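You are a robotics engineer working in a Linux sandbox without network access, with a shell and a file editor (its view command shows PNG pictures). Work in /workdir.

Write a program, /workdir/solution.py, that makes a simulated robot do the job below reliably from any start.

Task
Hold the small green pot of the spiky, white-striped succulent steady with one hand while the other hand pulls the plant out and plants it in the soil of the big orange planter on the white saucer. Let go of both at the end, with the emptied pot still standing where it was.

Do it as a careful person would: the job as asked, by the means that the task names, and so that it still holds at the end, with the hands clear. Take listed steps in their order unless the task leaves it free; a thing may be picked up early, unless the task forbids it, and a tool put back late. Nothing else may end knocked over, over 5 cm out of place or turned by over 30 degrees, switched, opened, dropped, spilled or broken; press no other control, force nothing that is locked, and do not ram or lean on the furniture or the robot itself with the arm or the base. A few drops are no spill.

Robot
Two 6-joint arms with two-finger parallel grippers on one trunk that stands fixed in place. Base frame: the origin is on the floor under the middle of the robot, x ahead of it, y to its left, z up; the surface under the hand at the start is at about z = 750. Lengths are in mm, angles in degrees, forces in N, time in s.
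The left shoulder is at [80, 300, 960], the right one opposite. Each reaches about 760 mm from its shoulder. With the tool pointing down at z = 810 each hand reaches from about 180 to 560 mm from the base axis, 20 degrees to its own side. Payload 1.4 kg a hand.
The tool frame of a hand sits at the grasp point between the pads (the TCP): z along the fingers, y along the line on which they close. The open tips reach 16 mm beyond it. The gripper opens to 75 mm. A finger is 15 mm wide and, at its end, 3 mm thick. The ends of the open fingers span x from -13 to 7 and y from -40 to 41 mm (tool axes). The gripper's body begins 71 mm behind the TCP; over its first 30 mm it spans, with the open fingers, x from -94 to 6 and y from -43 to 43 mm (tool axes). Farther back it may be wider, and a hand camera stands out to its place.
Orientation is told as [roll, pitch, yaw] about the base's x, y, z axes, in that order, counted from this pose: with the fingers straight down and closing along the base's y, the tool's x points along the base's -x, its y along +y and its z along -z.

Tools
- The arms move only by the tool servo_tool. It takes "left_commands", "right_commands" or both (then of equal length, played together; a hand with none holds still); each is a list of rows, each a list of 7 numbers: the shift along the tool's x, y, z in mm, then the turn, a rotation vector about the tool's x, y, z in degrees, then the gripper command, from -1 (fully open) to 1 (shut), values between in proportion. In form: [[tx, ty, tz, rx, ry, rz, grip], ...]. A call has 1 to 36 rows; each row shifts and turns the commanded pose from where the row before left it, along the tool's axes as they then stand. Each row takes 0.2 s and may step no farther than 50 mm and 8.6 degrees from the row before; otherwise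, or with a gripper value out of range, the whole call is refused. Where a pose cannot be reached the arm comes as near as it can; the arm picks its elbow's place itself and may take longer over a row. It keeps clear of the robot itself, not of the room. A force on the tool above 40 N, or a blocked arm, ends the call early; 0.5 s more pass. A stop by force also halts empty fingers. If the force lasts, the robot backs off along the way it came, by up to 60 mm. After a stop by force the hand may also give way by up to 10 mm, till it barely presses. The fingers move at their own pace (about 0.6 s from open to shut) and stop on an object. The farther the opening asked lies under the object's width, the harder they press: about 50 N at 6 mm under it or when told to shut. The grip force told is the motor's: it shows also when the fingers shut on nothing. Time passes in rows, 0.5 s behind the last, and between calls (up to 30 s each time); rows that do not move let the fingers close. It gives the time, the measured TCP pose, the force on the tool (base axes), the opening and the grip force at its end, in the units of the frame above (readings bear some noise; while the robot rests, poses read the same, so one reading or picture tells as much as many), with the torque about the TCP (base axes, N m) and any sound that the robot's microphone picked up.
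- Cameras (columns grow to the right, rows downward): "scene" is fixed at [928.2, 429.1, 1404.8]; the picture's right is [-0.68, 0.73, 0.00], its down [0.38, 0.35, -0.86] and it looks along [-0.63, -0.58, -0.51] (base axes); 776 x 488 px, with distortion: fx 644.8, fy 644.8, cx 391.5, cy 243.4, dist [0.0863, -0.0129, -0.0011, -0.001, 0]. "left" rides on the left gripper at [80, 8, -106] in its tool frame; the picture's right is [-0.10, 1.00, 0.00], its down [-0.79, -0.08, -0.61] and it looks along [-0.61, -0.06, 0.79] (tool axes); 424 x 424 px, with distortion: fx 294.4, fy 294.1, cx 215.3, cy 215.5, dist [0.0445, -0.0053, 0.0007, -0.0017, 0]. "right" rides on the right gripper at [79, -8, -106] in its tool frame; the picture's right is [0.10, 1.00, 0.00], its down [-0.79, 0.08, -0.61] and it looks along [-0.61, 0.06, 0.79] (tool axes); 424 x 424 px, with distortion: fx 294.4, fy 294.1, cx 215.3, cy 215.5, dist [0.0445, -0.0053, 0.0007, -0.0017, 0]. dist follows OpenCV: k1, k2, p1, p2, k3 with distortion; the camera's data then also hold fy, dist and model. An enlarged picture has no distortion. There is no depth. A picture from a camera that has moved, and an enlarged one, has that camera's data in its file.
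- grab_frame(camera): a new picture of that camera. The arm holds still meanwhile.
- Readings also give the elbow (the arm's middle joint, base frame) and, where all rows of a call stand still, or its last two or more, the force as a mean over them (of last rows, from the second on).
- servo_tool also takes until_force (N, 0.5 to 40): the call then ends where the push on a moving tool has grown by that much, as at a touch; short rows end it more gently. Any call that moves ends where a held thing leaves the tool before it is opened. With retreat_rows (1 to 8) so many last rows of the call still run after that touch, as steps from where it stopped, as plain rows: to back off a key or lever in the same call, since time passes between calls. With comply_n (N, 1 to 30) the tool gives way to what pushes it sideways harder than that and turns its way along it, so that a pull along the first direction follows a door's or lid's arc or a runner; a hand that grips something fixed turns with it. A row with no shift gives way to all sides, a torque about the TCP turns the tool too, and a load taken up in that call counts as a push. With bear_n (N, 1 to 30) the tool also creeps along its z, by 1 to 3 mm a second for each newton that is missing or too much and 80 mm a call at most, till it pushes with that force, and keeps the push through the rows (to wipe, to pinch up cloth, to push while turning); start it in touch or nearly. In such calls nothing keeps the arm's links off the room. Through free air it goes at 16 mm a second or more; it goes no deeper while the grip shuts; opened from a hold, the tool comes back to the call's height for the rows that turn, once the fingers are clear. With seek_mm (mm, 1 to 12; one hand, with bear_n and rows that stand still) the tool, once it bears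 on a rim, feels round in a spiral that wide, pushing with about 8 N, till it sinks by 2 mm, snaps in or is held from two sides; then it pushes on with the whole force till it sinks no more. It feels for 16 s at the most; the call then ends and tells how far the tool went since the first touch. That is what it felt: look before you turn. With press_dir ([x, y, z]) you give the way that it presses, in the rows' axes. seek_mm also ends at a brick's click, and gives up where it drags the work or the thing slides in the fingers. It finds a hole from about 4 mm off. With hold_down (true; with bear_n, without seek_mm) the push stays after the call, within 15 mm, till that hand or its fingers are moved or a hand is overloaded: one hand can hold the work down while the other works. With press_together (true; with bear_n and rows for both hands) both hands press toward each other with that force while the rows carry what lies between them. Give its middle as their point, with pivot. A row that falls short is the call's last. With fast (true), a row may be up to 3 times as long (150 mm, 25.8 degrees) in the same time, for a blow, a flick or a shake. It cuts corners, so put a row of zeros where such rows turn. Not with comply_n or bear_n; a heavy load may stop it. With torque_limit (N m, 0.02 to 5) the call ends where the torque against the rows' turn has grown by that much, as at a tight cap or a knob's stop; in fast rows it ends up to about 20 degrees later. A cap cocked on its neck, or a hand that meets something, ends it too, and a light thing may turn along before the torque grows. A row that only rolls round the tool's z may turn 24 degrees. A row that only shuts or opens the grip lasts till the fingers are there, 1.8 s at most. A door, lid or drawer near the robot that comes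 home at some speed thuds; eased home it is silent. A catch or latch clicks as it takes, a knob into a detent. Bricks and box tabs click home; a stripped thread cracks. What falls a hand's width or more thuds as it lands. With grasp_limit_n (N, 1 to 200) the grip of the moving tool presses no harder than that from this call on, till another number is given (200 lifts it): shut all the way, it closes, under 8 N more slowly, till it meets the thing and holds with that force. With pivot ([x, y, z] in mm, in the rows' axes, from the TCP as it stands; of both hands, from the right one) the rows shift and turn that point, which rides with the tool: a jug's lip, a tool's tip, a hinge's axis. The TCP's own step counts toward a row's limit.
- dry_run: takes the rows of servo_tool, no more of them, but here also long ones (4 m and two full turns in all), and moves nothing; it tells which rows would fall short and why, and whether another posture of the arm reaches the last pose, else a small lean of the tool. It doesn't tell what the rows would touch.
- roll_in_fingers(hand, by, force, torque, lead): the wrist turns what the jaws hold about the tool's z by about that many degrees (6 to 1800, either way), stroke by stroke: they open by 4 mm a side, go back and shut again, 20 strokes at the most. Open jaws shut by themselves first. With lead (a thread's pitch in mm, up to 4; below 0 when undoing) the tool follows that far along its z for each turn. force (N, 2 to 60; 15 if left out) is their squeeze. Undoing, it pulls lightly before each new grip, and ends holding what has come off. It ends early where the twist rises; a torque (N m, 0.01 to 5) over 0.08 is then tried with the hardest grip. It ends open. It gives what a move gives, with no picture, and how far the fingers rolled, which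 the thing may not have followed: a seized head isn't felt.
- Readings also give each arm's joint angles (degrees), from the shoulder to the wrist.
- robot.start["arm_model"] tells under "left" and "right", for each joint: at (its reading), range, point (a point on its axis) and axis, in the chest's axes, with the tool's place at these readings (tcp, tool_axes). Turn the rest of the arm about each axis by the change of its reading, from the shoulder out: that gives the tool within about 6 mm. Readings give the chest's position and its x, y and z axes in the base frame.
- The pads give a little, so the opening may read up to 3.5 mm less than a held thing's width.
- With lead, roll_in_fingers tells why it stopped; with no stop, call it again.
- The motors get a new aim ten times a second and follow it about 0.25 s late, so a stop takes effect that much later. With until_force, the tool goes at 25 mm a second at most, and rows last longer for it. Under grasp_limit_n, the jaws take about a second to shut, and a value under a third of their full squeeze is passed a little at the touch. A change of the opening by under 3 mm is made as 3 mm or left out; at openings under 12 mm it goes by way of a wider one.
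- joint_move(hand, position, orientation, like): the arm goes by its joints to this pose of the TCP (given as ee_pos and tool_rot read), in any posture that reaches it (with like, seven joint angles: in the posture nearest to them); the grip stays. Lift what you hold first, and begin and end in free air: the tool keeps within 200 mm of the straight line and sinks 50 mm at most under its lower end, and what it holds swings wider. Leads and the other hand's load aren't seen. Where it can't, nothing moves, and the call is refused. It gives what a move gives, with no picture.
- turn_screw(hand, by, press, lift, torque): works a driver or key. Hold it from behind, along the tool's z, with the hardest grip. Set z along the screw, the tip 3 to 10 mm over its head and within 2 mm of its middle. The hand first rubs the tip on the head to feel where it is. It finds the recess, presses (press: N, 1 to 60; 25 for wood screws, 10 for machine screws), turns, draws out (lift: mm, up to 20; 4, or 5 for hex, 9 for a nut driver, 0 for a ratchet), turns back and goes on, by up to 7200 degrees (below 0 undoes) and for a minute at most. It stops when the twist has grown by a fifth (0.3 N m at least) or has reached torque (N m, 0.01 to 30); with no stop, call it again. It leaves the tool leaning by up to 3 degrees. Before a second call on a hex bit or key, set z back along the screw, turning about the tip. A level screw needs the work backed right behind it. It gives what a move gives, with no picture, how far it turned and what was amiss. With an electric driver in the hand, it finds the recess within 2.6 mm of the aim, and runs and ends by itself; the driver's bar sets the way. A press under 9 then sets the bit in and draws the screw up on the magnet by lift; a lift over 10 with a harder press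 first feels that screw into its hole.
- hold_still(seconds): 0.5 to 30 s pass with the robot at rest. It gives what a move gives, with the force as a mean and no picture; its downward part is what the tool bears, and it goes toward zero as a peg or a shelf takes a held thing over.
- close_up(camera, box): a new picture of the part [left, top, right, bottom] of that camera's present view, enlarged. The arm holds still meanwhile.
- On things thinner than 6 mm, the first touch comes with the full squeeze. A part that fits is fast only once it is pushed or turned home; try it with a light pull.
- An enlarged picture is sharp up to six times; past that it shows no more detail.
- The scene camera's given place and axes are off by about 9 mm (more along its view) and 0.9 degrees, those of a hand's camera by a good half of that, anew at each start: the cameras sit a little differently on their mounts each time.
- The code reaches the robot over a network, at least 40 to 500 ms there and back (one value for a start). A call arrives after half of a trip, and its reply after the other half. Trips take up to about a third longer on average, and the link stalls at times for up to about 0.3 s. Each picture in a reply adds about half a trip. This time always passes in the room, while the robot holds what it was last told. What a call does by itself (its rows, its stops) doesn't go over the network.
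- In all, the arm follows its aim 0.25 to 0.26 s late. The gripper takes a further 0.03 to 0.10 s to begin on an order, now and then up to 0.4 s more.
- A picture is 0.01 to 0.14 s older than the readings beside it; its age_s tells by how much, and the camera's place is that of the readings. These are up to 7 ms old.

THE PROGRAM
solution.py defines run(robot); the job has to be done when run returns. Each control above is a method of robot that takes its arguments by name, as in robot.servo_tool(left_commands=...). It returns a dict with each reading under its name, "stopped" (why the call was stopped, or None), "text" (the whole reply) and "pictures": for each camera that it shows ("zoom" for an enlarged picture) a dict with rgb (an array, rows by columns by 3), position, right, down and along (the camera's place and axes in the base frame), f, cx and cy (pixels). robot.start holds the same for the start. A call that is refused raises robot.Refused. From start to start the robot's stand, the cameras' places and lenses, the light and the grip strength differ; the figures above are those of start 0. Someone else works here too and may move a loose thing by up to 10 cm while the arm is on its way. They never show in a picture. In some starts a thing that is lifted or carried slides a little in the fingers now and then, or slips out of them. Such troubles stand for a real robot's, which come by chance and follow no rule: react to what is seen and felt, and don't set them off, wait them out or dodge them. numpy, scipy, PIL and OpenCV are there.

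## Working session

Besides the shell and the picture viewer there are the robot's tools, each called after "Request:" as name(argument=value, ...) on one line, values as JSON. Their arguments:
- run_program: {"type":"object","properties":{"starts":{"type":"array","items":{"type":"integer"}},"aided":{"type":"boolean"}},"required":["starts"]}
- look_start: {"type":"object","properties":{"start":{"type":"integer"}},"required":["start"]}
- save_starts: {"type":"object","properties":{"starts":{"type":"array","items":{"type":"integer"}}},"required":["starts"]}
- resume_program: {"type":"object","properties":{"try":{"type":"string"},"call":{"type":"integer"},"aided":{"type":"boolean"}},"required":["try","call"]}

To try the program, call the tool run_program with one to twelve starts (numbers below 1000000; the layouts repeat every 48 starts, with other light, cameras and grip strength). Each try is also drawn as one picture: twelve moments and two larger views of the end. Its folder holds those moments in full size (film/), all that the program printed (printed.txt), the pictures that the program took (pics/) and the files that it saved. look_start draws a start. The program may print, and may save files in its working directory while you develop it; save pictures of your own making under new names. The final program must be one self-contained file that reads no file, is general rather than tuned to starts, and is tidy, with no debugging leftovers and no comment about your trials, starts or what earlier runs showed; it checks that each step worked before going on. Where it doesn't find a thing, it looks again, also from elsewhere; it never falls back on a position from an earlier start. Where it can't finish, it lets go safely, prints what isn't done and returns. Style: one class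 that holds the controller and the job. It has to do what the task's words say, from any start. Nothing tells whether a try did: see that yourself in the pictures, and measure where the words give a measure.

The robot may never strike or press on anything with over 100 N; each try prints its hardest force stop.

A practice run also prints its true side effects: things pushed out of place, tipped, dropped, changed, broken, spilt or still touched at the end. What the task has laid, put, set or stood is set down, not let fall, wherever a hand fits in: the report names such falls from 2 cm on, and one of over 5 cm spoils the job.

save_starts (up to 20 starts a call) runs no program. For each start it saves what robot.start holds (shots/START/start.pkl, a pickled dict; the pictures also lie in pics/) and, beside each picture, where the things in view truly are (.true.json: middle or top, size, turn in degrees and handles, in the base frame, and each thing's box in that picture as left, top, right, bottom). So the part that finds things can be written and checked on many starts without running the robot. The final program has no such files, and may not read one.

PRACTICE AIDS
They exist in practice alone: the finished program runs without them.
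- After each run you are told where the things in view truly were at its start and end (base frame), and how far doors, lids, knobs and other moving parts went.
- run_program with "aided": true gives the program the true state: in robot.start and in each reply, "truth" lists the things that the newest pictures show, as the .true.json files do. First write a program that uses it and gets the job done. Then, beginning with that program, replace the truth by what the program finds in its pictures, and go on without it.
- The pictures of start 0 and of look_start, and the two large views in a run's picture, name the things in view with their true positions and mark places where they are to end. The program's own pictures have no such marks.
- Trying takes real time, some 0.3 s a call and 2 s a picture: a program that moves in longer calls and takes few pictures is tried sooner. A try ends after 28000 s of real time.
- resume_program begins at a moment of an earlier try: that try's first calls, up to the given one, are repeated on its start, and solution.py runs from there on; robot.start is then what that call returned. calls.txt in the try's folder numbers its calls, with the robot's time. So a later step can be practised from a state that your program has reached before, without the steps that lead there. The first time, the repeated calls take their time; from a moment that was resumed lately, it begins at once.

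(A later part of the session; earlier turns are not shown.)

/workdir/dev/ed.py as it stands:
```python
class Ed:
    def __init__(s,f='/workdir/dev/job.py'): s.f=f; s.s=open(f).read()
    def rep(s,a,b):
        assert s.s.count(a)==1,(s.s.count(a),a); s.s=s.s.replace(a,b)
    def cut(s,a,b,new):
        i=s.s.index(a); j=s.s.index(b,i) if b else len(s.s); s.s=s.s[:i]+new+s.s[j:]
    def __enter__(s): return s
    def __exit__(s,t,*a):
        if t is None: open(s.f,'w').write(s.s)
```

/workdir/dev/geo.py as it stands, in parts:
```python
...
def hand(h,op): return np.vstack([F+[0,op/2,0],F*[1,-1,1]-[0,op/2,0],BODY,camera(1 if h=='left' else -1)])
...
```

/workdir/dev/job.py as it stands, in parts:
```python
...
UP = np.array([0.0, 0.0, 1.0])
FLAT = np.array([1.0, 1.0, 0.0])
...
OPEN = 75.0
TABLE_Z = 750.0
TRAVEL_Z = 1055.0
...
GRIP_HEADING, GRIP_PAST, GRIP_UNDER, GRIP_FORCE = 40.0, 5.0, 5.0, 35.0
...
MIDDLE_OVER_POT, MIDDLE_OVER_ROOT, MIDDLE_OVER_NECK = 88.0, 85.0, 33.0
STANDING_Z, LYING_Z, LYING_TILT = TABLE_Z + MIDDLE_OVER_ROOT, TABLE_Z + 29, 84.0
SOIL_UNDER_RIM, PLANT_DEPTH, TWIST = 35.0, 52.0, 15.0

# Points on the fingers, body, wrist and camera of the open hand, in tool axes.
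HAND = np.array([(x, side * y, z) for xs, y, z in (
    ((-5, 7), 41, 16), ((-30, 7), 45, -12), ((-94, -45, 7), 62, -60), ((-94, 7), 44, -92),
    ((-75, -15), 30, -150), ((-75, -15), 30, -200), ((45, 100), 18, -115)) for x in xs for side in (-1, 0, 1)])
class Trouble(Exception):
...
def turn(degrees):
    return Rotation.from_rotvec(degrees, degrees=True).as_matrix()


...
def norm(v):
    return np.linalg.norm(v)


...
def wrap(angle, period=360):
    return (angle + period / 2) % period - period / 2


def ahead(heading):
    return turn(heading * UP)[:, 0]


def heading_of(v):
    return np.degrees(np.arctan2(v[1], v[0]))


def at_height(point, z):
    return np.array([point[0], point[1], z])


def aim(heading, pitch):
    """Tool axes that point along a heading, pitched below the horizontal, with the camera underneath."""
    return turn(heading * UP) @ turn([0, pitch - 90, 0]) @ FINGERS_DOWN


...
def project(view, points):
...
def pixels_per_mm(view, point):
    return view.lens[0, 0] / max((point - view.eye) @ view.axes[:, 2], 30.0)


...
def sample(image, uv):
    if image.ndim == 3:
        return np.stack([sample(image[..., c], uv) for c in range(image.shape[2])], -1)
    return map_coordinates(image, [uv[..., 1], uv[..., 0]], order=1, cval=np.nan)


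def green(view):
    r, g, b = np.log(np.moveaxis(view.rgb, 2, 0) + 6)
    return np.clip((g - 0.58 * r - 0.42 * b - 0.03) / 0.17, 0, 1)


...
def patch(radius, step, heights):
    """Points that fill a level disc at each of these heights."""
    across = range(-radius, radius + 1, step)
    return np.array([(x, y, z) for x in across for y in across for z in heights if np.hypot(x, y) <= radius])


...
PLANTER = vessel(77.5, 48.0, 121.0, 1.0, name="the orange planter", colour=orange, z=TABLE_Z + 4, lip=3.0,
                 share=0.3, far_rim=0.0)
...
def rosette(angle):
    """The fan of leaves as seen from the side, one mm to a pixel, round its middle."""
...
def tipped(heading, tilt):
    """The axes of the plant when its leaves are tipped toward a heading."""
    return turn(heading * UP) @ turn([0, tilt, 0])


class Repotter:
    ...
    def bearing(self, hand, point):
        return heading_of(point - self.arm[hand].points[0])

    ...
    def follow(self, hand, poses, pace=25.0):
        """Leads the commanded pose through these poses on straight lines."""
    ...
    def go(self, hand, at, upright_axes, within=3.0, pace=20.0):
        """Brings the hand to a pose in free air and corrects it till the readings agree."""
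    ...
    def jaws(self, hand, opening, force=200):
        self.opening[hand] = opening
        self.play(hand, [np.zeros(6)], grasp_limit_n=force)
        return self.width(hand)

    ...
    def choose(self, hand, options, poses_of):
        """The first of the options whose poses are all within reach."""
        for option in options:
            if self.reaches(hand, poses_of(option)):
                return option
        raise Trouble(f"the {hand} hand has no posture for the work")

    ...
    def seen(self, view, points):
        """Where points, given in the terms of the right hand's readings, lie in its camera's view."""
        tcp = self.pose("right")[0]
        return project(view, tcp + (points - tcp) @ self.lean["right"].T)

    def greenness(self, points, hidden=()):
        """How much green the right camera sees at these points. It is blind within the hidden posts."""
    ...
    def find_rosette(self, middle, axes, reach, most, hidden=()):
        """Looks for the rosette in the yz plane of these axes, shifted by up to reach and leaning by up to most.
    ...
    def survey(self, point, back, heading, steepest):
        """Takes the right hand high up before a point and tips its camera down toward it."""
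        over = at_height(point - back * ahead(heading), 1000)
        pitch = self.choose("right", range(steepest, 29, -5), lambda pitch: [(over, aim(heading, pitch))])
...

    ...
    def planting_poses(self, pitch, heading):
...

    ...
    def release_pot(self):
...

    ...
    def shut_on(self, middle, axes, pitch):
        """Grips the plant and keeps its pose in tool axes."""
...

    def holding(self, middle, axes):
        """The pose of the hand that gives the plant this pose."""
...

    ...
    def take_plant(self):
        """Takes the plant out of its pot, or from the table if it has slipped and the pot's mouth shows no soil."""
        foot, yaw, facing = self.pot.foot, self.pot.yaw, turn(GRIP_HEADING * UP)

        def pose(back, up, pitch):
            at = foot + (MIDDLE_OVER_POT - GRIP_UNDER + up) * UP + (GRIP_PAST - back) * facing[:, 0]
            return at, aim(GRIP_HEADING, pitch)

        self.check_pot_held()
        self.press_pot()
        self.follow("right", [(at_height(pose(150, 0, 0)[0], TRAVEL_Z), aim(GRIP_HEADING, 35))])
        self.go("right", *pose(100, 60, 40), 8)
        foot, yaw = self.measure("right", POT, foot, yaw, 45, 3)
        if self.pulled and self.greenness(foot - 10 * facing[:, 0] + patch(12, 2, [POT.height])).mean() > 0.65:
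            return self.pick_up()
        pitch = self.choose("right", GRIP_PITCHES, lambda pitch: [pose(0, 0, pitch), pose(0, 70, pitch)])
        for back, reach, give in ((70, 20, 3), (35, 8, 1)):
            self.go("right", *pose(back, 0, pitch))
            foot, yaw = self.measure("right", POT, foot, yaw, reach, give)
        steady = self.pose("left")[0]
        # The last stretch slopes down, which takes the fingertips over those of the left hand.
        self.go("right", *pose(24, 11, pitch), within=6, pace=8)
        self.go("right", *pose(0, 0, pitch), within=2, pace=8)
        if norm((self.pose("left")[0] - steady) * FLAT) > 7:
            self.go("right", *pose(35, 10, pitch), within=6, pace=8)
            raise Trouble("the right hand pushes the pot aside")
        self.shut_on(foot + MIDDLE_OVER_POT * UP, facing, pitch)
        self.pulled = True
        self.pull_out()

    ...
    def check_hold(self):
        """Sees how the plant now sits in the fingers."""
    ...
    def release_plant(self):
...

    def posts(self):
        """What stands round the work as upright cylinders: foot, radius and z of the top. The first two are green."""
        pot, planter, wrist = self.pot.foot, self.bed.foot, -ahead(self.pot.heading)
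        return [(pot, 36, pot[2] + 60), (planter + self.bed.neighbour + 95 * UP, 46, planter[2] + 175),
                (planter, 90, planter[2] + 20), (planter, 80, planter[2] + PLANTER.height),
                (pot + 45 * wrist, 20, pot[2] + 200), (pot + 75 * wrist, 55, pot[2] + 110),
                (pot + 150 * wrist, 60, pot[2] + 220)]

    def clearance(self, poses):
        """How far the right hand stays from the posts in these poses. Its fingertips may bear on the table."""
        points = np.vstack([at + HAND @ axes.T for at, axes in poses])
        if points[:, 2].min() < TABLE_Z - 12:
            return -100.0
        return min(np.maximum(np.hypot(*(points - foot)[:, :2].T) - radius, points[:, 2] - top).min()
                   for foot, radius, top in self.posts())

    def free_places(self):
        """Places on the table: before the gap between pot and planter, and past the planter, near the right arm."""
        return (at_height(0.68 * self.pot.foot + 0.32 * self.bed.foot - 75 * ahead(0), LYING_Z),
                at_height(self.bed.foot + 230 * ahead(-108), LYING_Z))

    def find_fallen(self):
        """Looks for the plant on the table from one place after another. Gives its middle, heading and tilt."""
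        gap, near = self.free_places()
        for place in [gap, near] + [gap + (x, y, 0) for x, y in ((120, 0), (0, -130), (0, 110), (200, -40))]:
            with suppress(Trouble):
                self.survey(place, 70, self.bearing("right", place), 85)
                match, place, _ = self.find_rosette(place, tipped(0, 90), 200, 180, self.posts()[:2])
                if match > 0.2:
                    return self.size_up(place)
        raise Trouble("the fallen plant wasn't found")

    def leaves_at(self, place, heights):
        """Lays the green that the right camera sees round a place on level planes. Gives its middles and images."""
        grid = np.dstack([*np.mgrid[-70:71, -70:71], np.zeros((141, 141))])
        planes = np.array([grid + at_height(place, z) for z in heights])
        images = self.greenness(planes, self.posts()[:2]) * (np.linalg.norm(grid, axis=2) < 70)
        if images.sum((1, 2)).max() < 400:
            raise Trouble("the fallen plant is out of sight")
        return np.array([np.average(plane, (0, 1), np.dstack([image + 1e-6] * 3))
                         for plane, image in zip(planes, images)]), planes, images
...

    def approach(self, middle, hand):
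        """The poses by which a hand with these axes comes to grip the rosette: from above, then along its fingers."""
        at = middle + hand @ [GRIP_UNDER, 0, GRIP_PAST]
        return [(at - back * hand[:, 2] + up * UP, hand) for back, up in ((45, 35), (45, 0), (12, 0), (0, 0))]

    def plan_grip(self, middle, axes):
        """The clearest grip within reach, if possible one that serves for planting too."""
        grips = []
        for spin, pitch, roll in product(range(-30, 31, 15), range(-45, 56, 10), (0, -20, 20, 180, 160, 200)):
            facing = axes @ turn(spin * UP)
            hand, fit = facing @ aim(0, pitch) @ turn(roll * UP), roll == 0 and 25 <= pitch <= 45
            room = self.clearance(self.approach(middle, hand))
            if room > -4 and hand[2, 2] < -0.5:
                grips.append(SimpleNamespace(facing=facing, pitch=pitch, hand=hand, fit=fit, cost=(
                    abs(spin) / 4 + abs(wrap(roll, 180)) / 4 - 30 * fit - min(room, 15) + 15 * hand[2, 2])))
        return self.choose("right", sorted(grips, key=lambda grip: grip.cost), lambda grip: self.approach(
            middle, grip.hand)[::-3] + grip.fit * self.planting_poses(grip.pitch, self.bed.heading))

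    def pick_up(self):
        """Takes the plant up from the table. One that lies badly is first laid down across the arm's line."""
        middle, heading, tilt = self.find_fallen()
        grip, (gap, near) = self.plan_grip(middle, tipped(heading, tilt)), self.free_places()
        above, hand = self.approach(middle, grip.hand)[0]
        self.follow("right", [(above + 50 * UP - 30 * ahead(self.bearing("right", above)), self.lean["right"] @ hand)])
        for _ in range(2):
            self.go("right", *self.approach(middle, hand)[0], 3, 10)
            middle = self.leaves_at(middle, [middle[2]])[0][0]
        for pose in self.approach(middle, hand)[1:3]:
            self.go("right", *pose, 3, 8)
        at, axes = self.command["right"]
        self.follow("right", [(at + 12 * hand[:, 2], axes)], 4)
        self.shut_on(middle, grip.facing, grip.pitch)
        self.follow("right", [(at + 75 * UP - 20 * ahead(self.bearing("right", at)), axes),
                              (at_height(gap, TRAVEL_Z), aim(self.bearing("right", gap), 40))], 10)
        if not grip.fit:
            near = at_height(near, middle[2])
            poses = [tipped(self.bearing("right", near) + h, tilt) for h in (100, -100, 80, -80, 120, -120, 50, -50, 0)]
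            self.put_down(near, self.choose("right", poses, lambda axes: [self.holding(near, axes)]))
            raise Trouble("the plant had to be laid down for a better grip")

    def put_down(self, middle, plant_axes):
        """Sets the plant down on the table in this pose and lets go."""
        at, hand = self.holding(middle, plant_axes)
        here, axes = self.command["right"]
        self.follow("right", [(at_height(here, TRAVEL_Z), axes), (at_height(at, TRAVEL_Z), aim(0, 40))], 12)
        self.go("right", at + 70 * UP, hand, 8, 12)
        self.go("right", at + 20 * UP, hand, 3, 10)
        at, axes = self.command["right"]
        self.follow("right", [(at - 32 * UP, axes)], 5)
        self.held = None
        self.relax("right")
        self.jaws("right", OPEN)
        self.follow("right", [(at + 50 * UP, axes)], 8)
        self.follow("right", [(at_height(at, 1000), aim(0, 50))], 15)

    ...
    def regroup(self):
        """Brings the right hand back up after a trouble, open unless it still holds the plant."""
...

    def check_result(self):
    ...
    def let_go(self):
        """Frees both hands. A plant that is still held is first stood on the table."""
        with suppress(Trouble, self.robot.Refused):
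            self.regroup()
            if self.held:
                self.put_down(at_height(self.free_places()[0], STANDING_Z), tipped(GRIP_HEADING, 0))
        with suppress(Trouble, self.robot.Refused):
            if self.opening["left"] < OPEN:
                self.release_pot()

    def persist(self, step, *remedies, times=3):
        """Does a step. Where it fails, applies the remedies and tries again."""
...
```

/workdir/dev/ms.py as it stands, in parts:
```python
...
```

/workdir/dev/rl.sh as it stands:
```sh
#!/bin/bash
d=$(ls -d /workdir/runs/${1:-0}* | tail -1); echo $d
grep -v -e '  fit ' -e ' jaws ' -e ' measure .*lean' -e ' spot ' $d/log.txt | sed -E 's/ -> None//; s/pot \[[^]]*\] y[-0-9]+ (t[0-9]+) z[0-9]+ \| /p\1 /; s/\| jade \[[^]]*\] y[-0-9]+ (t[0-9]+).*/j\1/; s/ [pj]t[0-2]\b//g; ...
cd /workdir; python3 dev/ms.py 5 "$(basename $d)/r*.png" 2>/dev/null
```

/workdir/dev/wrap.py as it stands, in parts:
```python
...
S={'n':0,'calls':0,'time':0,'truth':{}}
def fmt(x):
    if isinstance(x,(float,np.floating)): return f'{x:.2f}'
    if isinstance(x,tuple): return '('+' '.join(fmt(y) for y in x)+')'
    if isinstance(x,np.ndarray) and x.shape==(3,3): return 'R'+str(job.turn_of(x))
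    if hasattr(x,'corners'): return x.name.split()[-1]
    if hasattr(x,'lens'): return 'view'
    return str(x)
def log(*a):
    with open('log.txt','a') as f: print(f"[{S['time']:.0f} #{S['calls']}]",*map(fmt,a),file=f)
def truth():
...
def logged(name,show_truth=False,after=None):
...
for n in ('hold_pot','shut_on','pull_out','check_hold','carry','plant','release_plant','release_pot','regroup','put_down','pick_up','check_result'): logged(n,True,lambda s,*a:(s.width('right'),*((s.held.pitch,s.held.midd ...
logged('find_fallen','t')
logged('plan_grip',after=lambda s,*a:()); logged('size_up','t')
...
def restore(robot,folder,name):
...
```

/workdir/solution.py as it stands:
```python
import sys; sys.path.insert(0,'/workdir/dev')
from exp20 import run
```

```bash
cd /workdir/dev; cat > exp21.py <<'EOF'
import wrap as W,job,numpy as np
from job import *
def run(robot):
    P=eval(open('/workdir/dev/params.txt').read())
    s=W.restore(robot,P['folder'],'check_hold'); print(P)
    try:
        x,y,z,h,p=P['drop']
        s.follow('right',[(s.pot.foot*FLAT+[x,y,z],aim(h,p))],12)
        s.held=None; s.jaws('right',OPEN); s.regroup(); s.look('scene'); W.log('dropped',W.truth())
        s.persist(s.transplant,s.regroup,times=P.get('times',4)); s.release_plant(); s.release_pot(); s.check_result(); print('DONE')
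    except Trouble as t: print('TROUBLE',t); s.let_go()
    W.log('end',W.truth())
EOF
cat >> wrap.py <<'EOF'
if hasattr(job.Repotter,'leaves_at'):
    _la=job.Repotter.leaves_at
    def la(s,place,heights):
        look=s.look; keep=[]; r=None
        s.look=lambda *a:(keep.append(look(*a)),keep[-1])[1]
        try: r=_la(s,place,heights); return r
        finally:
            del s.look
            v=keep[0]; S['n']+=1
            pickle.dump(dict(view={k:(np.float16(x) if k=='rgb' else x) for k,x in vars(v).items()},now={k:s.now[k] for k in('right_ee_pos','right_tool_rot')},lean=s.lean['right'],args=(place,heights),posts=s.posts(),truth=dict(S['truth'])),open(f"r{S['n']:02d}.pkl",'wb'))
            im=np.uint8(v.rgb[:,:,::-1]).copy()
            if r:
                for m in r[0]: cv2.circle(im,tuple(map(int,s.seen(v,m))),int(29*job.pixels_per_mm(v,m)),(0,255,255),1)
                log('    leaves',S['n'],*r[0],int(r[2][0].sum()))
            cv2.imwrite(f"r{S['n']:02d}.png",im)
    job.Repotter.leaves_at=la
EOF
python - <<'EOF'
s=open('wrap.py').read()
s=s.replace("    if hasattr(x,'lens'): return 'view'\n","    if hasattr(x,'lens'): return 'view'\n    if hasattr(x,'facing'): return f'grip p{x.pitch} fit={x.fit} z{x.hand[:,2].round(2).tolist()} y{x.hand[:,1].round(2).tolist()}'\n")
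open('wrap.py','w').write(s)
EOF
printf "import sys; sys.path.insert(0,'/workdir/dev')\nfrom exp21 import run\n" > ../solution.py; echo "dict(folder='070_start2004',drop=(0,-70,960,40,0))" > params.txt
```

```text
(no output)
```

Request:
resume_program(try="070_start2004", call=66, aided=true)

```text
start 2004: the program ran to its end; ended at 324 s after 109 calls; force stops 0; side effects: haworthia was dropped, not set down; picture: runs/080_start2004/film.png
truly, at the start (base frame, mm): zebra haworthia nursery pot middle [510.0, 100.0, 779.0], turned -90.0 degrees; zebra haworthia middle [510.0, 98.0, 806.0], turned -90.0 degrees; terracotta-coloured planter middle [515.0, -149.0, 815.0], turned -90.0 degrees; jade crassula middle [472.0, -101.0, 841.0], turned -90.0 degrees; white saucer middle [510.0, -150.0, 761.0], turned -90.0 degrees; metal scoop middle [695.0, 300.0, 771.0], turned 82.0 degrees; dusty empty nursery pot middle [734.0, -408.0, 773.0], turned -82.0 degrees; spoon middle [772.0, 300.0, 759.0], turned -84.0 degrees; green echeveria nursery pot middle [809.0, -179.0, 779.0], turned -89.0 degrees; watering jug middle [735.0, 585.0, 822.0], turned 110.0 degrees; potting mix tub middle [775.0, 85.0, 785.0], turned -90.0 degrees
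truly, at the end (base frame, mm): zebra haworthia nursery pot middle [512.0, 99.0, 779.0], turned -90.0 degrees; zebra haworthia middle [598.0, 39.0, 774.0], turned -74.0 degrees; jade crassula middle [472.0, -101.0, 841.0], turned -90.0 degrees; terracotta-coloured planter middle [515.0, -149.0, 815.0], turned -90.0 degrees; white saucer middle [510.0, -150.0, 761.0], turned -90.0 degrees; metal scoop middle [695.0, 300.0, 771.0], turned 82.0 degrees; potting mix tub middle [775.0, 85.0, 785.0], turned -90.0 degrees; spoon middle [772.0, 300.0, 759.0], turned -84.0 degrees; gravel cup middle [865.0, 230.0, 793.0], turned -90.0 degrees; watering jug middle [735.0, 585.0, 822.0], turned 110.0 degrees; blue echeveria nursery pot middle [876.0, -180.0, 779.0], turned -92.0 degrees; plant mister trigger middle [865.0, 361.0, 930.0], turned to -0.0 degrees (shut 0.0, open 20.0)
truly, parts that move: plant mister trigger turns from 0 (shut) to 20 (open) degrees: -0 at the start, -0 to -0 on the way, -0 at the end
{'folder': '070_start2004', 'drop': (0, -70, 960, 40, 0)}
Trying again: the right hand is held back.
Trying again: the right hand is held back.
Trying again: the right hand has no posture for the work.
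TROUBLE the right hand has no posture for the work
```

```bash
cd /workdir/dev; ./rl.sh
```

```text
/workdir/runs/080_start2004
[104 #70] regroup 74.80 plant [600 49 774] y-73 t83 z738
[104 #71] dropped plant [600 49 774] y-73 t83 z738
[122 #80] rosette 5 0.72 [0. 68. 191.] -69
[127 #83] leaves 6 [641.3 77.7 779. ] [649.1 61. 835. ] 2051
[132 #86] leaves 7 [625.3 88. 779. ] [671.8 72.2 835. ] 0
[132 #86] size_up -> ([625.3 88. 779. ] 0.00 84.00) plant [600 49 774] y-73 t83 z738
[132 #86] find_fallen -> ([625.3 88. 779. ] 0.00 84.00) plant [600 49 774] y-73 t83 z738
[132 #86] plan_grip -> grip p-35 fit=False z[0.64 0.41 -0.65] y[-0.31 0.91 0.27] 
[148 #90] leaves 8 [675.7 83.7 779. ] 1892
[153 #93] leaves 9 [695.7 86.1 779. ] 7258
[166 #102] pick_up RAISED Trouble('the right hand is held back') plant [599 46 774] y-72 t83 z738
[172 #104] regroup 74.80 plant [599 45 774] y-72 t83 z738
[193 #113] rosette 14 0.76 [0. 67. 188.] -72
[199 #116] leaves 15 [637.4 73.2 779. ] [647.6 59.2 835. ] 1976
[204 #119] leaves 16 [622.3 87. 779. ] [669.3 70.2 835. ] 0
[204 #119] size_up -> ([622.3 87. 779. ] 0.00 84.00) plant [599 45 774] y-72 t83 z738
[204 #119] find_fallen -> ([622.3 87. 779. ] 0.00 84.00) plant [599 45 774] y-72 t83 z738
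[204 #119] plan_grip -> grip p-35 fit=False z[0.64 0.41 -0.65] y[-0.31 0.91 0.27] 
[220 #124] leaves 17 [675.8 83.2 779. ] 1498
[225 #127] leaves 18 [694.6 83.9 779. ] 7311
[238 #136] pick_up RAISED Trouble('the right hand is held back') plant [598 39 774] y-74 t83 z738
[244 #138] regroup 74.80 plant [598 39 774] y-74 t83 z738
[264 #147] rosette 23 0.69 [0. 53. 193.] 18
[270 #150] leaves 24 [642. 65.2 779. ] [652. 52.9 835. ] 1988
[275 #153] leaves 25 [688.9 80.7 779. ] [671.4 61.1 835. ] 0
[275 #153] size_up -> ([671.4 61.1 835. ] 33.32 0.00) plant [598 39 774] y-74 t83 z738
[275 #153] find_fallen -> ([671.4 61.1 835. ] 33.32 0.00) plant [598 39 774] y-74 t83 z738
[275 #153] plan_grip RAISED Trouble('the right hand has no posture for the work') plant [598 39 774] y-74 t83 z738
[275 #153] pick_up RAISED Trouble('the right hand has no posture for the work') plant [598 39 774] y-74 t83 z738
[281 #155] regroup 74.80 plant [598 39 774] y-74 t83 z738
[300 #164] rosette 30 0.69 [0. 52. 192.] 18
[306 #167] leaves 31 [641.9 65.4 779. ] [650.9 52.2 835. ] 1944
[310 #170] leaves 32 [673.2 79.2 779. ] [670.5 60.7 835. ] 0
[310 #170] size_up -> ([670.5 60.7 835. ] 33.30 0.00) plant [598 39 774] y-74 t83 z738
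[310 #170] find_fallen -> ([670.5 60.7 835. ] 33.30 0.00) plant [598 39 774] y-74 t83 z738
[310 #170] plan_grip RAISED Trouble('the right hand has no posture for the work') plant [598 39 774] y-74 t83 z738
[310 #170] pick_up RAISED Trouble('the right hand has no posture for the work') plant [598 39 774] y-74 t83 z738
[315 #172] regroup 74.80 plant [598 39 774] y-74 t83 z738
[324 #175] release_pot 74.80 plant [598 39 774] y-74 t83 z738
[324 #175] end plant [598 39 774] y-74 t83 z738
```

View /workdir/dev/a.png

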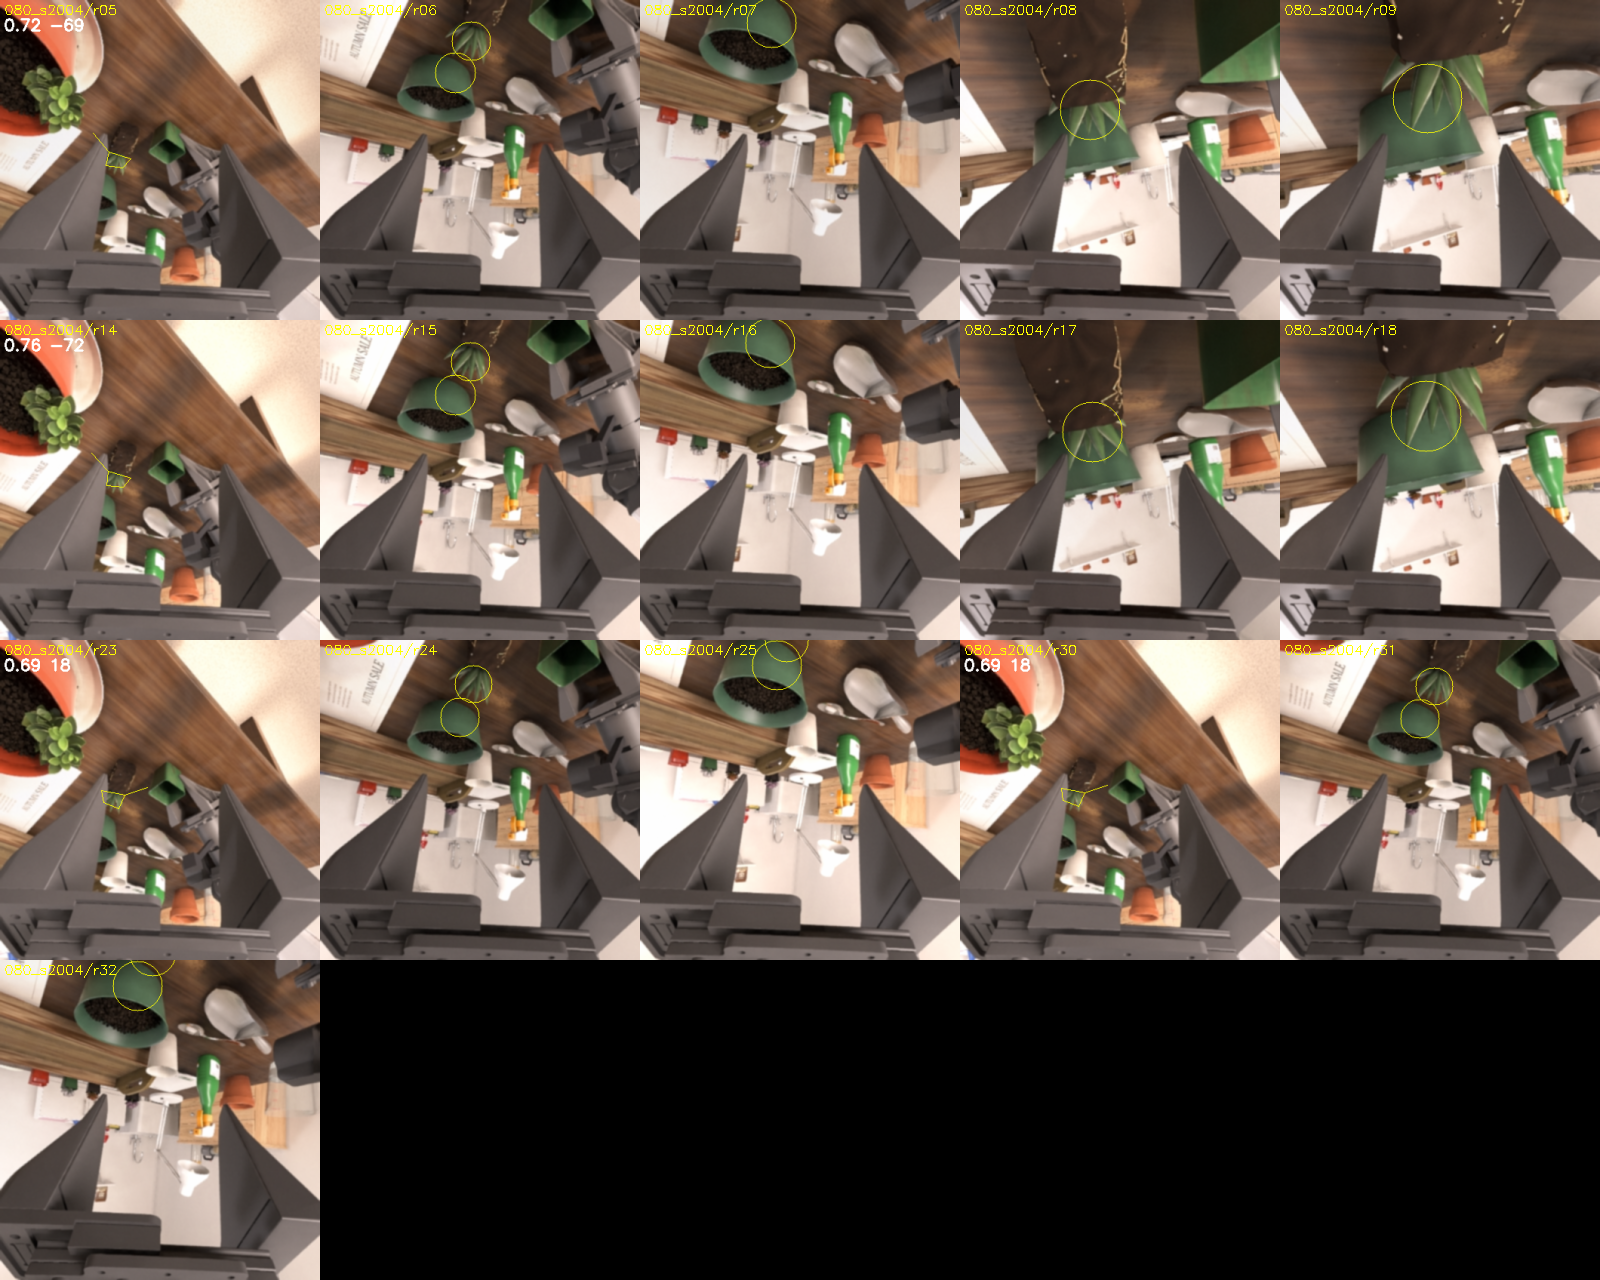

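```bash
cd /workdir/dev; cat > e2.py <<'EOF'
from ed import Ed
with Ed() as e:
    e.rep('''            return self.pick_up()
''','''            return self.pick_up(foot[2])
''')
    e.rep('''STANDING_Z, LYING_Z, LYING_TILT = TABLE_Z + MIDDLE_OVER_ROOT, TABLE_Z + 29, 84.0''','''ROSETTE_RADIUS, LYING_TILT = 29.0, 84.0''')
    e.rep('''# Points on the fingers, body''','''CAMERA = np.array([80.0, 0.0, -106.0])
# Points on the fingers, body''')
    e.cut('    def free_places(self):','    def approach(self','''    def free_places(self, z):
        """Places over the table: before the gap between pot and planter, and past the planter, near the right arm."""
        return (at_height(0.68 * self.pot.foot + 0.32 * self.bed.foot - 75 * ahead(0), z),
                at_height(self.bed.foot + 230 * ahead(-108), z))

    def find_fallen(self, table):
        """Looks for the plant on the table from one place after another. Gives its middle, heading and tilt."""
        gap, near = self.free_places(table + ROSETTE_RADIUS)
        for place in [gap, near] + [gap + (x, y, 0) for x, y in ((120, 0), (0, -130), (0, 110), (200, -40))]:
            with suppress(Trouble):
                self.survey(place, 70, self.bearing("right", place), 85)
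                match, place, _ = self.find_rosette(place, tipped(0, 90), 200, 180, self.posts()[:2])
                if match > 0.2:
                    return self.size_up(place)
        raise Trouble("the fallen plant wasn't found")

    def gaze(self, point):
        """Turns the right camera steeply down on a point, from as near as it can come."""
        def pose(distance, turned):
            heading = self.bearing("right", point) + turned
            return point - distance * aim(heading, 45)[:, 2] - aim(heading, 65) @ CAMERA, aim(heading, 65)

        poses = [pose(*option) for option in product(range(200, 400, 30), (0, -15, 15))]
        at, axes = self.choose("right", [p for p in poses if self.clearance([p]) > 15], lambda p: [p])
        self.follow("right", [(at_height(at, max(at[2], 960)), self.lean["right"] @ axes)])
        self.go("right", at, axes, 5, 12)

    def size_up(self, place):
        """Measures the plant that was seen toward a place. The scene camera tells at which height its leaves are."""
        eye, scene = self.pose("right")[0] + self.pose("right")[1] @ CAMERA, self.look("scene")
        higher = place + (eye - place) * (MIDDLE_OVER_ROOT - ROSETTE_RADIUS) / (eye - place)[2]
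        if_lying, if_standing = (np.nan_to_num(sample(green(scene), project(scene, point + patch(24, 3, [0])))).mean()
                                 for point in (place, higher))
        stands = if_standing > if_lying + 0.2
        middle = higher if stands else place
        self.gaze(middle)
        plane = middle + np.dstack([*np.mgrid[-90:91, -90:91], np.zeros((181, 181))])
        image = self.greenness(plane, self.posts()[:2])
        for _ in range(5):
            near = np.linalg.norm(plane - middle, axis=2) < 48
            if image[near].sum() < 400:
                raise Trouble("the fallen plant is out of sight")
            middle = np.average(plane[near], 0, image[near])
        if stands:
            return middle, self.bearing("right", middle), 0.0
        # The edges of the leaves meet at the neck.
        slopes, offsets = np.dstack(np.gradient(image))[near], (middle - plane[near])[:, :2]
        return middle, heading_of(np.linalg.lstsq(slopes, (slopes * offsets).sum(1), rcond=None)[0]), LYING_TILT

''')
    e.rep('''        """The poses by which a hand with these axes comes to grip the rosette: from above, then along its fingers."""
        at = middle + hand @ [GRIP_UNDER, 0, GRIP_PAST]
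        return [(at - back * hand[:, 2] + up * UP, hand) for back, up in ((45, 35), (45, 0), (12, 0), (0, 0))]''',
'''        """The poses by which a hand with these axes comes along its fingers to grip the rosette."""
        return [(middle + hand @ [GRIP_UNDER + 2, 0, GRIP_PAST - back], hand) for back in (55, 14, 0)]''')
    e.rep("middle, grip.hand)[::-3]","middle, grip.hand)[::-2]")
    e.cut('    def pick_up(self):','        self.shut_on(middle, grip.facing','''    def pick_up(self, table):
        """Takes the plant up from the table at this height. One that lies badly is first laid down across the arm."""
        middle, heading, tilt = self.find_fallen(table)
        grip, (gap, near) = self.plan_grip(middle, tipped(heading, tilt)), self.free_places(middle[2])
        (before, hand), (close, _), (goal, _) = self.approach(middle, grip.hand)
        above = at_height(before - 30 * ahead(self.bearing("right", before)), max(before[2] + 40, self.pose("right")[0][2]))
        self.follow("right", [(above, self.lean["right"] @ hand)], 15)
        self.go("right", before, hand, 3, 10)
        self.go("right", close, hand, 3, 6)
        at, axes = self.command["right"]
        self.follow("right", [(at + goal - close, axes)], 4)
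''')
    e.rep('''            near = at_height(near, middle[2])
''','')
    e.rep("self.put_down(at_height(self.free_places()[0], STANDING_Z), tipped(GRIP_HEADING, 0))","self.put_down(self.free_places(TABLE_Z + MIDDLE_OVER_ROOT)[0], tipped(GRIP_HEADING, 0))")
EOF
python e2.py; python - <<'EOF'
s=open('wrap.py').read()
s=s[:s.index("if hasattr(job.Repotter,'leaves_at')")]
s+='''if hasattr(job.Repotter,'gaze'):
    _su=job.Repotter.size_up
    def su(s,place):
        look=s.look; keep=[]; r=None; eye=s.pose('right')[0]+s.pose('right')[1]@job.CAMERA
        s.look=lambda *a:(keep.append(look(*a)),keep[-1])[1]
        try: r=_su(s,place); return r
        finally:
            del s.look
            S['n']+=1
            pickle.dump(dict(views=[{k:(np.float16(x) if k=='rgb' else x) for k,x in vars(v).items()} for v in keep],eye=eye,now={k:s.now[k] for k in('right_ee_pos','right_tool_rot')},lean=s.lean['right'],place=place,out=r,posts=s.posts(),truth=dict(S['truth'])),open(f"u{S['n']:02d}.pkl",'wb'))
            v=keep[-1]; im=np.uint8(v.rgb[:,:,::-1]).copy()
            if r:
                m=r[0]; c=tuple(map(int,s.seen(v,m))); cv2.circle(im,c,int(29*job.pixels_per_mm(v,m)),(0,255,255),1)
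                cv2.line(im,c,tuple(map(int,s.seen(v,m-85*job.tipped(*r[1:])[:,2]))),(0,255,255),1)
            cv2.imwrite(f"r{S['n']:02d}.png",im)
    job.Repotter.size_up=su
    _so=job.Repotter.shut_on
    def so(s,*a):
        try: return _so(s,*a)
        finally:
            if s.pulled: S['n']+=1; cv2.imwrite(f"r{S['n']:02d}.png",np.uint8(s.look('right').rgb[:,:,::-1]))
    job.Repotter.shut_on=so
'''
open('wrap.py','w').write(s)
EOF
cat > exp21.py <<'EOF'
import wrap as W,job,numpy as np
from job import *
def run(robot):
    P=eval(open('/workdir/dev/params.txt').read())
    s=W.restore(robot,P['folder'],'check_hold'); print(P)
    try:
        x,y,z,h,p=P['drop']
        s.follow('right',[(s.pot.foot*FLAT+[x,y,z],aim(h,p))],12)
        s.held=None; s.jaws('right',OPEN); s.regroup(); s.look('scene'); W.log('dropped',W.truth())
        s.persist(s.transplant if P.get('full') else lambda:(s.take_plant(),s.check_hold()),s.regroup,times=P.get('times',3))
        if P.get('full'): s.release_plant(); s.release_pot(); s.check_result()
        print('DONE')
    except Trouble as t: print('TROUBLE',t)
    W.log('end',W.truth())
EOF
python -c "import job, wrap"
```

```text
(no output)
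```

Request:
resume_program(try="070_start2004", call=66, aided=true)

```text
start 2004: the program ran to its end; ended at 269 s after 74 calls; force stops 0; side effects: pot spare is still touched; picture: runs/081_start2004/film.png
truly, at the start (base frame, mm): zebra haworthia nursery pot middle [510.0, 100.0, 779.0], turned -90.0 degrees; zebra haworthia middle [510.0, 98.0, 806.0], turned -90.0 degrees; terracotta-coloured planter middle [515.0, -149.0, 815.0], turned -90.0 degrees; jade crassula middle [472.0, -101.0, 841.0], turned -90.0 degrees; white saucer middle [510.0, -150.0, 761.0], turned -90.0 degrees; metal scoop middle [695.0, 300.0, 771.0], turned 82.0 degrees; dusty empty nursery pot middle [734.0, -408.0, 773.0], turned -82.0 degrees; spoon middle [772.0, 300.0, 759.0], turned -84.0 degrees; green echeveria nursery pot middle [809.0, -179.0, 779.0], turned -89.0 degrees; watering jug middle [735.0, 585.0, 822.0], turned 110.0 degrees; potting mix tub middle [775.0, 85.0, 785.0], turned -90.0 degrees
truly, at the end (base frame, mm): zebra haworthia nursery pot middle [514.0, 99.0, 780.0], turned -90.0 degrees; zebra haworthia middle [431.0, -388.0, 774.0], turned -27.0 degrees; jade crassula middle [472.0, -101.0, 841.0], turned -90.0 degrees; metal scoop middle [695.0, 300.0, 771.0], turned 82.0 degrees; terracotta-coloured planter middle [515.0, -149.0, 815.0], turned -90.0 degrees; potting mix tub middle [775.0, 85.0, 785.0], turned -90.0 degrees; white saucer middle [510.0, -150.0, 761.0], turned -90.0 degrees; spoon middle [772.0, 300.0, 759.0], turned -84.0 degrees; gravel cup middle [865.0, 230.0, 793.0], turned -90.0 degrees
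truly, parts that move: plant mister trigger turns from 0 (shut) to 20 (open) degrees: -0 at the start, -0 to -0 on the way, -0 at the end
{'folder': '070_start2004', 'drop': (0, -70, 960, 40, 0)}
Trying again: the plant had to be laid down for a better grip.
Trying again: the right hand has no posture for the work.
TROUBLE the right hand has no posture for the work
```

```bash
cd /workdir/dev; ./rl.sh | grep -v -e find_fallen -e regroup
```

```text
/workdir/runs/081_start2004
[104 #71] dropped plant [600 49 774] y-73 t83 z738
[121 #80] rosette 5 0.76 [0. 66. 182.] -72
[121 #81] size_up RAISED Trouble('the right hand has no posture for the work') plant [600 49 774] y-73 t83 z738
[131 #84] rosette 7 0.01 [0. 68. 200.] 69
[140 #87] rosette 8 0.67 [0. 45. 67.] 87
[147 #92] size_up -> ([624.4 72.4 787.6] 24.40 84.00) plant [600 49 774] y-73 t83 z738
[147 #92] plan_grip -> grip p-45 fit=False z[0.71 0.32 -0.63] y[-0.41 0.91 0.0] 
[169 #98] shut_on 57.20 -45 [-6.3 0. -4.9] R[-0.1 -0. 0.1] plant [599 54 774] y-67 t83 z738
[208 #110] put_down 75.00 plant [431 -388 774] y-27 t83 z738
[208 #110] pick_up RAISED Trouble('the plant had to be laid down for a better grip') plant [431 -388 774] y-27 t83 z738
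[228 #121] rosette 15 0.29 [0. 127. 88.] 90
[236 #125] size_up -> ([536.9 148.4 788.5] -77.89 84.00) plant [431 -388 774] y-27 t83 z738
[236 #125] plan_grip RAISED Trouble('the right hand has no posture for the work') plant [431 -388 774] y-27 t83 z738
[236 #125] pick_up RAISED Trouble('the right hand has no posture for the work') plant [431 -388 774] y-27 t83 z738
[260 #136] rosette 21 0.29 [0. 127. 87.] 90
[268 #140] size_up -> ([537. 147.8 788.3] -87.70 84.00) plant [431 -388 774] y-27 t83 z738
[268 #140] plan_grip RAISED Trouble('the right hand has no posture for the work') plant [431 -388 774] y-27 t83 z738
[268 #140] pick_up RAISED Trouble('the right hand has no posture for the work') plant [431 -388 774] y-27 t83 z738
[268 #140] end plant [431 -388 774] y-27 t83 z738
```

View /workdir/dev/a.png

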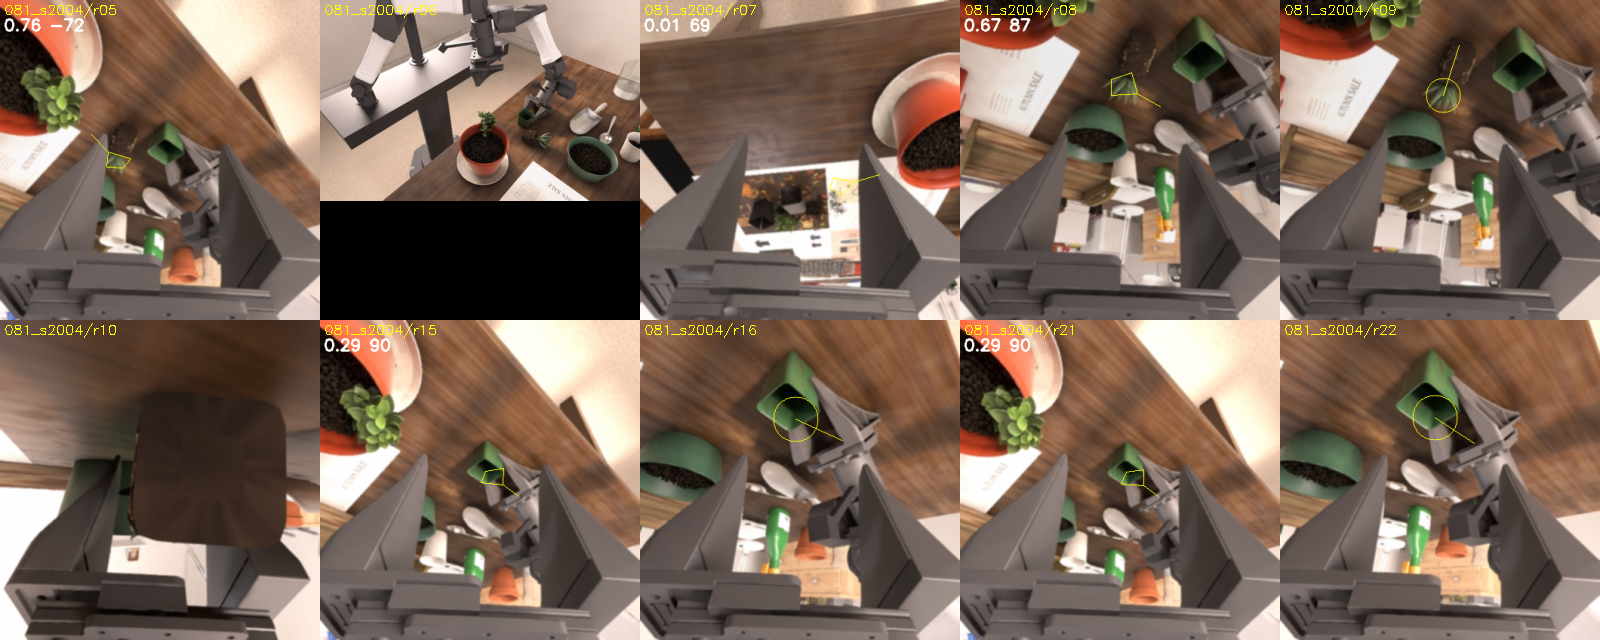

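```bash
cd /workdir/dev; cat > e3.py <<'EOF'
from ed import Ed
with Ed() as e:
    e.rep('''            return self.pick_up(foot[2])
''','''            self.pot.foot_from_right = foot
            return self.pick_up()
''')
    e.cut('    def posts(self):','    def put_down(self','''    def posts(self):
        """What stands round the work as upright cylinders: foot, radius and z of the top. The first two are green."""
        pot, planter, wrist = self.pot.foot_from_right, self.bed.foot, -ahead(self.pot.heading)
        return [(pot, 36, pot[2] + 62), (planter + self.bed.neighbour + 95 * UP, 46, planter[2] + 175),
                (planter, 90, planter[2] + 20), (planter, 80, planter[2] + PLANTER.height),
                (pot + 45 * wrist, 20, pot[2] + 200), (pot + 75 * wrist, 55, pot[2] + 110),
                (pot + 150 * wrist, 60, pot[2] + 220)]

    def clearance(self, poses):
        """How far the right hand stays from the posts in these poses. Its fingertips may bear on the table."""
        points = np.vstack([at + HAND @ axes.T for at, axes in poses])
        if points[:, 2].min() < self.pot.foot_from_right[2] - 12:
            return -100.0
        return min(np.maximum(np.hypot(*(points - foot)[:, :2].T) - radius, points[:, 2] - top).min()
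                   for foot, radius, top in self.posts())

    def free_places(self, z):
        """Places over the table: before the gap between pot and planter, and past the planter, near the right arm."""
        return (at_height(0.68 * self.pot.foot + 0.32 * self.bed.foot - 75 * ahead(0), z),
                at_height(self.bed.foot + 230 * ahead(-108), z))

    def find_fallen(self):
        """Looks for the plant on the table from one place after another. Gives its middle and its tilt.

        The scene camera tells how high the leaves are on the hand's line of sight, and so whether the plant stands.
        """
        gap, near = self.free_places(self.pot.foot_from_right[2] + ROSETTE_RADIUS)
        for place in [gap, gap + 120 * ahead(0), near] + [gap + (x, y, 0) for x, y in ((0, 110), (120, -250))]:
            self.survey(place, 70, self.bearing("right", place), 85)
            match, low, _ = self.find_rosette(place, tipped(0, 90), 200, 180, self.posts()[:2])
            if match > 0.35:
                sight, scene = self.pose("right")[0] + self.pose("right")[1] @ CAMERA - low, self.look("scene")
                high = low + sight * (MIDDLE_OVER_ROOT - ROSETTE_RADIUS) / sight[2]
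                at_low, at_high = np.nan_to_num(
                    sample(green(scene), project(scene, np.array([[low], [high]]) + patch(24, 3, [0])))).mean(1)
                return (high, 0.0) if at_high > at_low + 0.2 else (low, LYING_TILT)
        raise Trouble("the fallen plant wasn't found")

    def size_up(self, middle, tilt):
        """Looks steeply down on the plant from as near as the hand can come. Gives its middle and its axes."""
        def pose(angle, distance, turned):
            heading = self.bearing("right", middle) + turned
            axes = aim(heading, angle + 20)
            return middle - distance * aim(heading, angle)[:, 2] - axes @ CAMERA, axes

        poses = [pose(*option) for option in product((45, 36), range(200, 400, 30), (0, -15, 15))]
        at, axes = self.choose("right", [p for p in poses if self.clearance([p]) > 15], lambda p: [p])
        self.follow("right", [(at_height(at, max(at[2], 960)), self.lean["right"] @ axes)])
        self.go("right", at, axes, 5, 12)
        plane = middle + np.dstack([*np.mgrid[-90:91, -90:91], np.zeros((181, 181))])
        image = self.greenness(plane, self.posts()[:2])
        for _ in range(5):
            near = np.linalg.norm(plane - middle, axis=2) < 48
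            if image[near].sum() < 400:
                raise Trouble("the fallen plant is out of sight")
            middle = np.average(plane[near], 0, image[near])
        # The edges of the leaves meet at the neck.
        slopes, offsets = np.dstack(np.gradient(image))[near], (middle - plane[near])[:, :2]
        from_neck = np.linalg.lstsq(slopes, (slopes * offsets).sum(1), rcond=None)[0]
        return middle, tipped(heading_of(from_neck) if tilt else self.bearing("right", middle), tilt)

    def approach(self, middle, hand):
        """The poses by which a hand with these axes comes along its fingers to grip the rosette."""
        return [(middle + hand @ [GRIP_UNDER + 2, 0, GRIP_PAST - back], hand) for back in (55, 14, 0)]

    def plan_grip(self, middle, axes):
        """The clearest grip within reach, if possible one that is fit for planting too."""
        grips = []
        for spin, pitch, roll in product(range(-30, 31, 15), range(-45, 56, 10), (0, -20, 20, 180, 160, 200)):
            facing = axes @ turn(spin * UP)
            hand, fit = facing @ aim(0, pitch) @ turn(roll * UP), roll == 0 and 25 <= pitch <= 45
            room = self.clearance(self.approach(middle, hand))
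            if room > -4 and hand[2, 2] < -0.5:
                grips.append(SimpleNamespace(facing=facing, pitch=pitch, hand=hand, fit=fit, cost=(
                    abs(spin) / 4 + abs(wrap(roll, 180)) / 4 - 30 * fit - min(room, 15) + 15 * hand[2, 2])))
        return self.choose("right", sorted(grips, key=lambda grip: grip.cost), lambda grip: self.approach(
            middle, grip.hand)[::-2] + grip.fit * self.planting_poses(grip.pitch, self.bed.heading))

    def take_up(self, middle, grip):
        """Grips the plant on the table and lifts it. The last stretch isn't corrected, as the table may end it."""
        (before, hand), (close, _), (goal, _) = self.approach(middle, grip.hand)
        inward = -25 * ahead(self.bearing("right", middle))
        above = at_height(before + inward, max(before[2] + 40, self.pose("right")[0][2]))
        self.follow("right", [(above, self.lean["right"] @ hand)], 15)
        self.go("right", before, hand, 3, 10)
        self.go("right", close, hand, 3, 6)
        at, axes = self.command["right"]
        self.follow("right", [(at + goal - close, axes)], 4)
        self.shut_on(middle, grip.facing, grip.pitch)
        gap, _ = self.free_places(TRAVEL_Z)
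        self.follow("right", [(at + inward + 90 * UP, axes), (gap, aim(self.bearing("right", gap), 40))], 10)

    def pick_up(self):
        """Takes the plant from the table. Where no grip is fit, it is first laid down nearer and across the arm."""
        middle, tilt = self.find_fallen()
        for _ in range(3):
            middle, axes = self.size_up(middle, tilt)
            grip = self.plan_grip(middle, axes)
            self.take_up(middle, grip)
            if grip.fit:
                return
            _, middle = self.free_places(middle[2])
            turns = [tipped(self.bearing("right", middle) + h, tilt) for h in (100, -100, 80, -80, 120, -120, 50, -50, 0)]
            self.put_down(middle, self.choose("right", turns, lambda axes: [self.holding(middle, axes)]))
        raise Trouble("the fallen plant gives no grip that is fit for planting")

''')
EOF
python e3.py; python - <<'EOF'
s=open('wrap.py').read()
s=s.replace("if hasattr(job.Repotter,'gaze'):","if hasattr(job.Repotter,'take_up'):").replace("def su(s,place):","def su(s,place,tilt):").replace("r=_su(s,place)","r=_su(s,place,tilt)").replace("job.tipped(*r[1:])[:,2]","r[1][:,2]")
s=s.replace("logged('find_fallen','t')","logged('find_fallen','t'); logged('take_up','t')")
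s=s.replace("    if isinstance(x,np.ndarray) and x.shape==(3,3): return","    if isinstance(x,np.ndarray) and x.shape==(3,3) and 0.09<x[2,2]<0.12: return 'h%.0f'%job.heading_of(x[:,2])\n    if isinstance(x,np.ndarray) and x.shape==(3,3): return")
open('wrap.py','w').write(s)
EOF
python -c "import job, wrap"; echo "dict(folder='070_start2004',drop=(0,-70,960,40,0),full=True)" > params.txt
```

```text
(no output)
```

Request:
resume_program(try="070_start2004", call=66, aided=true)

```text
start 2004: the program ran to its end; ended at 225 s after 53 calls; force stops 0; side effects: pot spare is still touched; haworthia was dropped, not set down; picture: runs/082_start2004/film.png
truly, at the start (base frame, mm): zebra haworthia nursery pot middle [510.0, 100.0, 779.0], turned -90.0 degrees; zebra haworthia middle [510.0, 98.0, 806.0], turned -90.0 degrees; terracotta-coloured planter middle [515.0, -149.0, 815.0], turned -90.0 degrees; jade crassula middle [472.0, -101.0, 841.0], turned -90.0 degrees; white saucer middle [510.0, -150.0, 761.0], turned -90.0 degrees; metal scoop middle [695.0, 300.0, 771.0], turned 82.0 degrees; dusty empty nursery pot middle [734.0, -408.0, 773.0], turned -82.0 degrees; spoon middle [772.0, 300.0, 759.0], turned -84.0 degrees; green echeveria nursery pot middle [809.0, -179.0, 779.0], turned -89.0 degrees; watering jug middle [735.0, 585.0, 822.0], turned 110.0 degrees; potting mix tub middle [775.0, 85.0, 785.0], turned -90.0 degrees
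truly, at the end (base frame, mm): zebra haworthia nursery pot middle [513.0, 99.0, 780.0], turned -90.0 degrees; zebra haworthia middle [622.0, 58.0, 774.0], turned -61.0 degrees; jade crassula middle [472.0, -101.0, 841.0], turned -90.0 degrees; terracotta-coloured planter middle [515.0, -149.0, 815.0], turned -90.0 degrees; white saucer middle [510.0, -150.0, 761.0], turned -90.0 degrees; metal scoop middle [695.0, 300.0, 771.0], turned 82.0 degrees; potting mix tub middle [775.0, 85.0, 785.0], turned -90.0 degrees; spoon middle [772.0, 300.0, 759.0], turned -84.0 degrees; gravel cup middle [865.0, 230.0, 793.0], turned -90.0 degrees
{'folder': '070_start2004', 'drop': (0, -70, 960, 40, 0), 'full': True}
Trying again: the right hand has no posture for the work.
Trying again: the right hand has no posture for the work.
TROUBLE the right hand has no posture for the work
```

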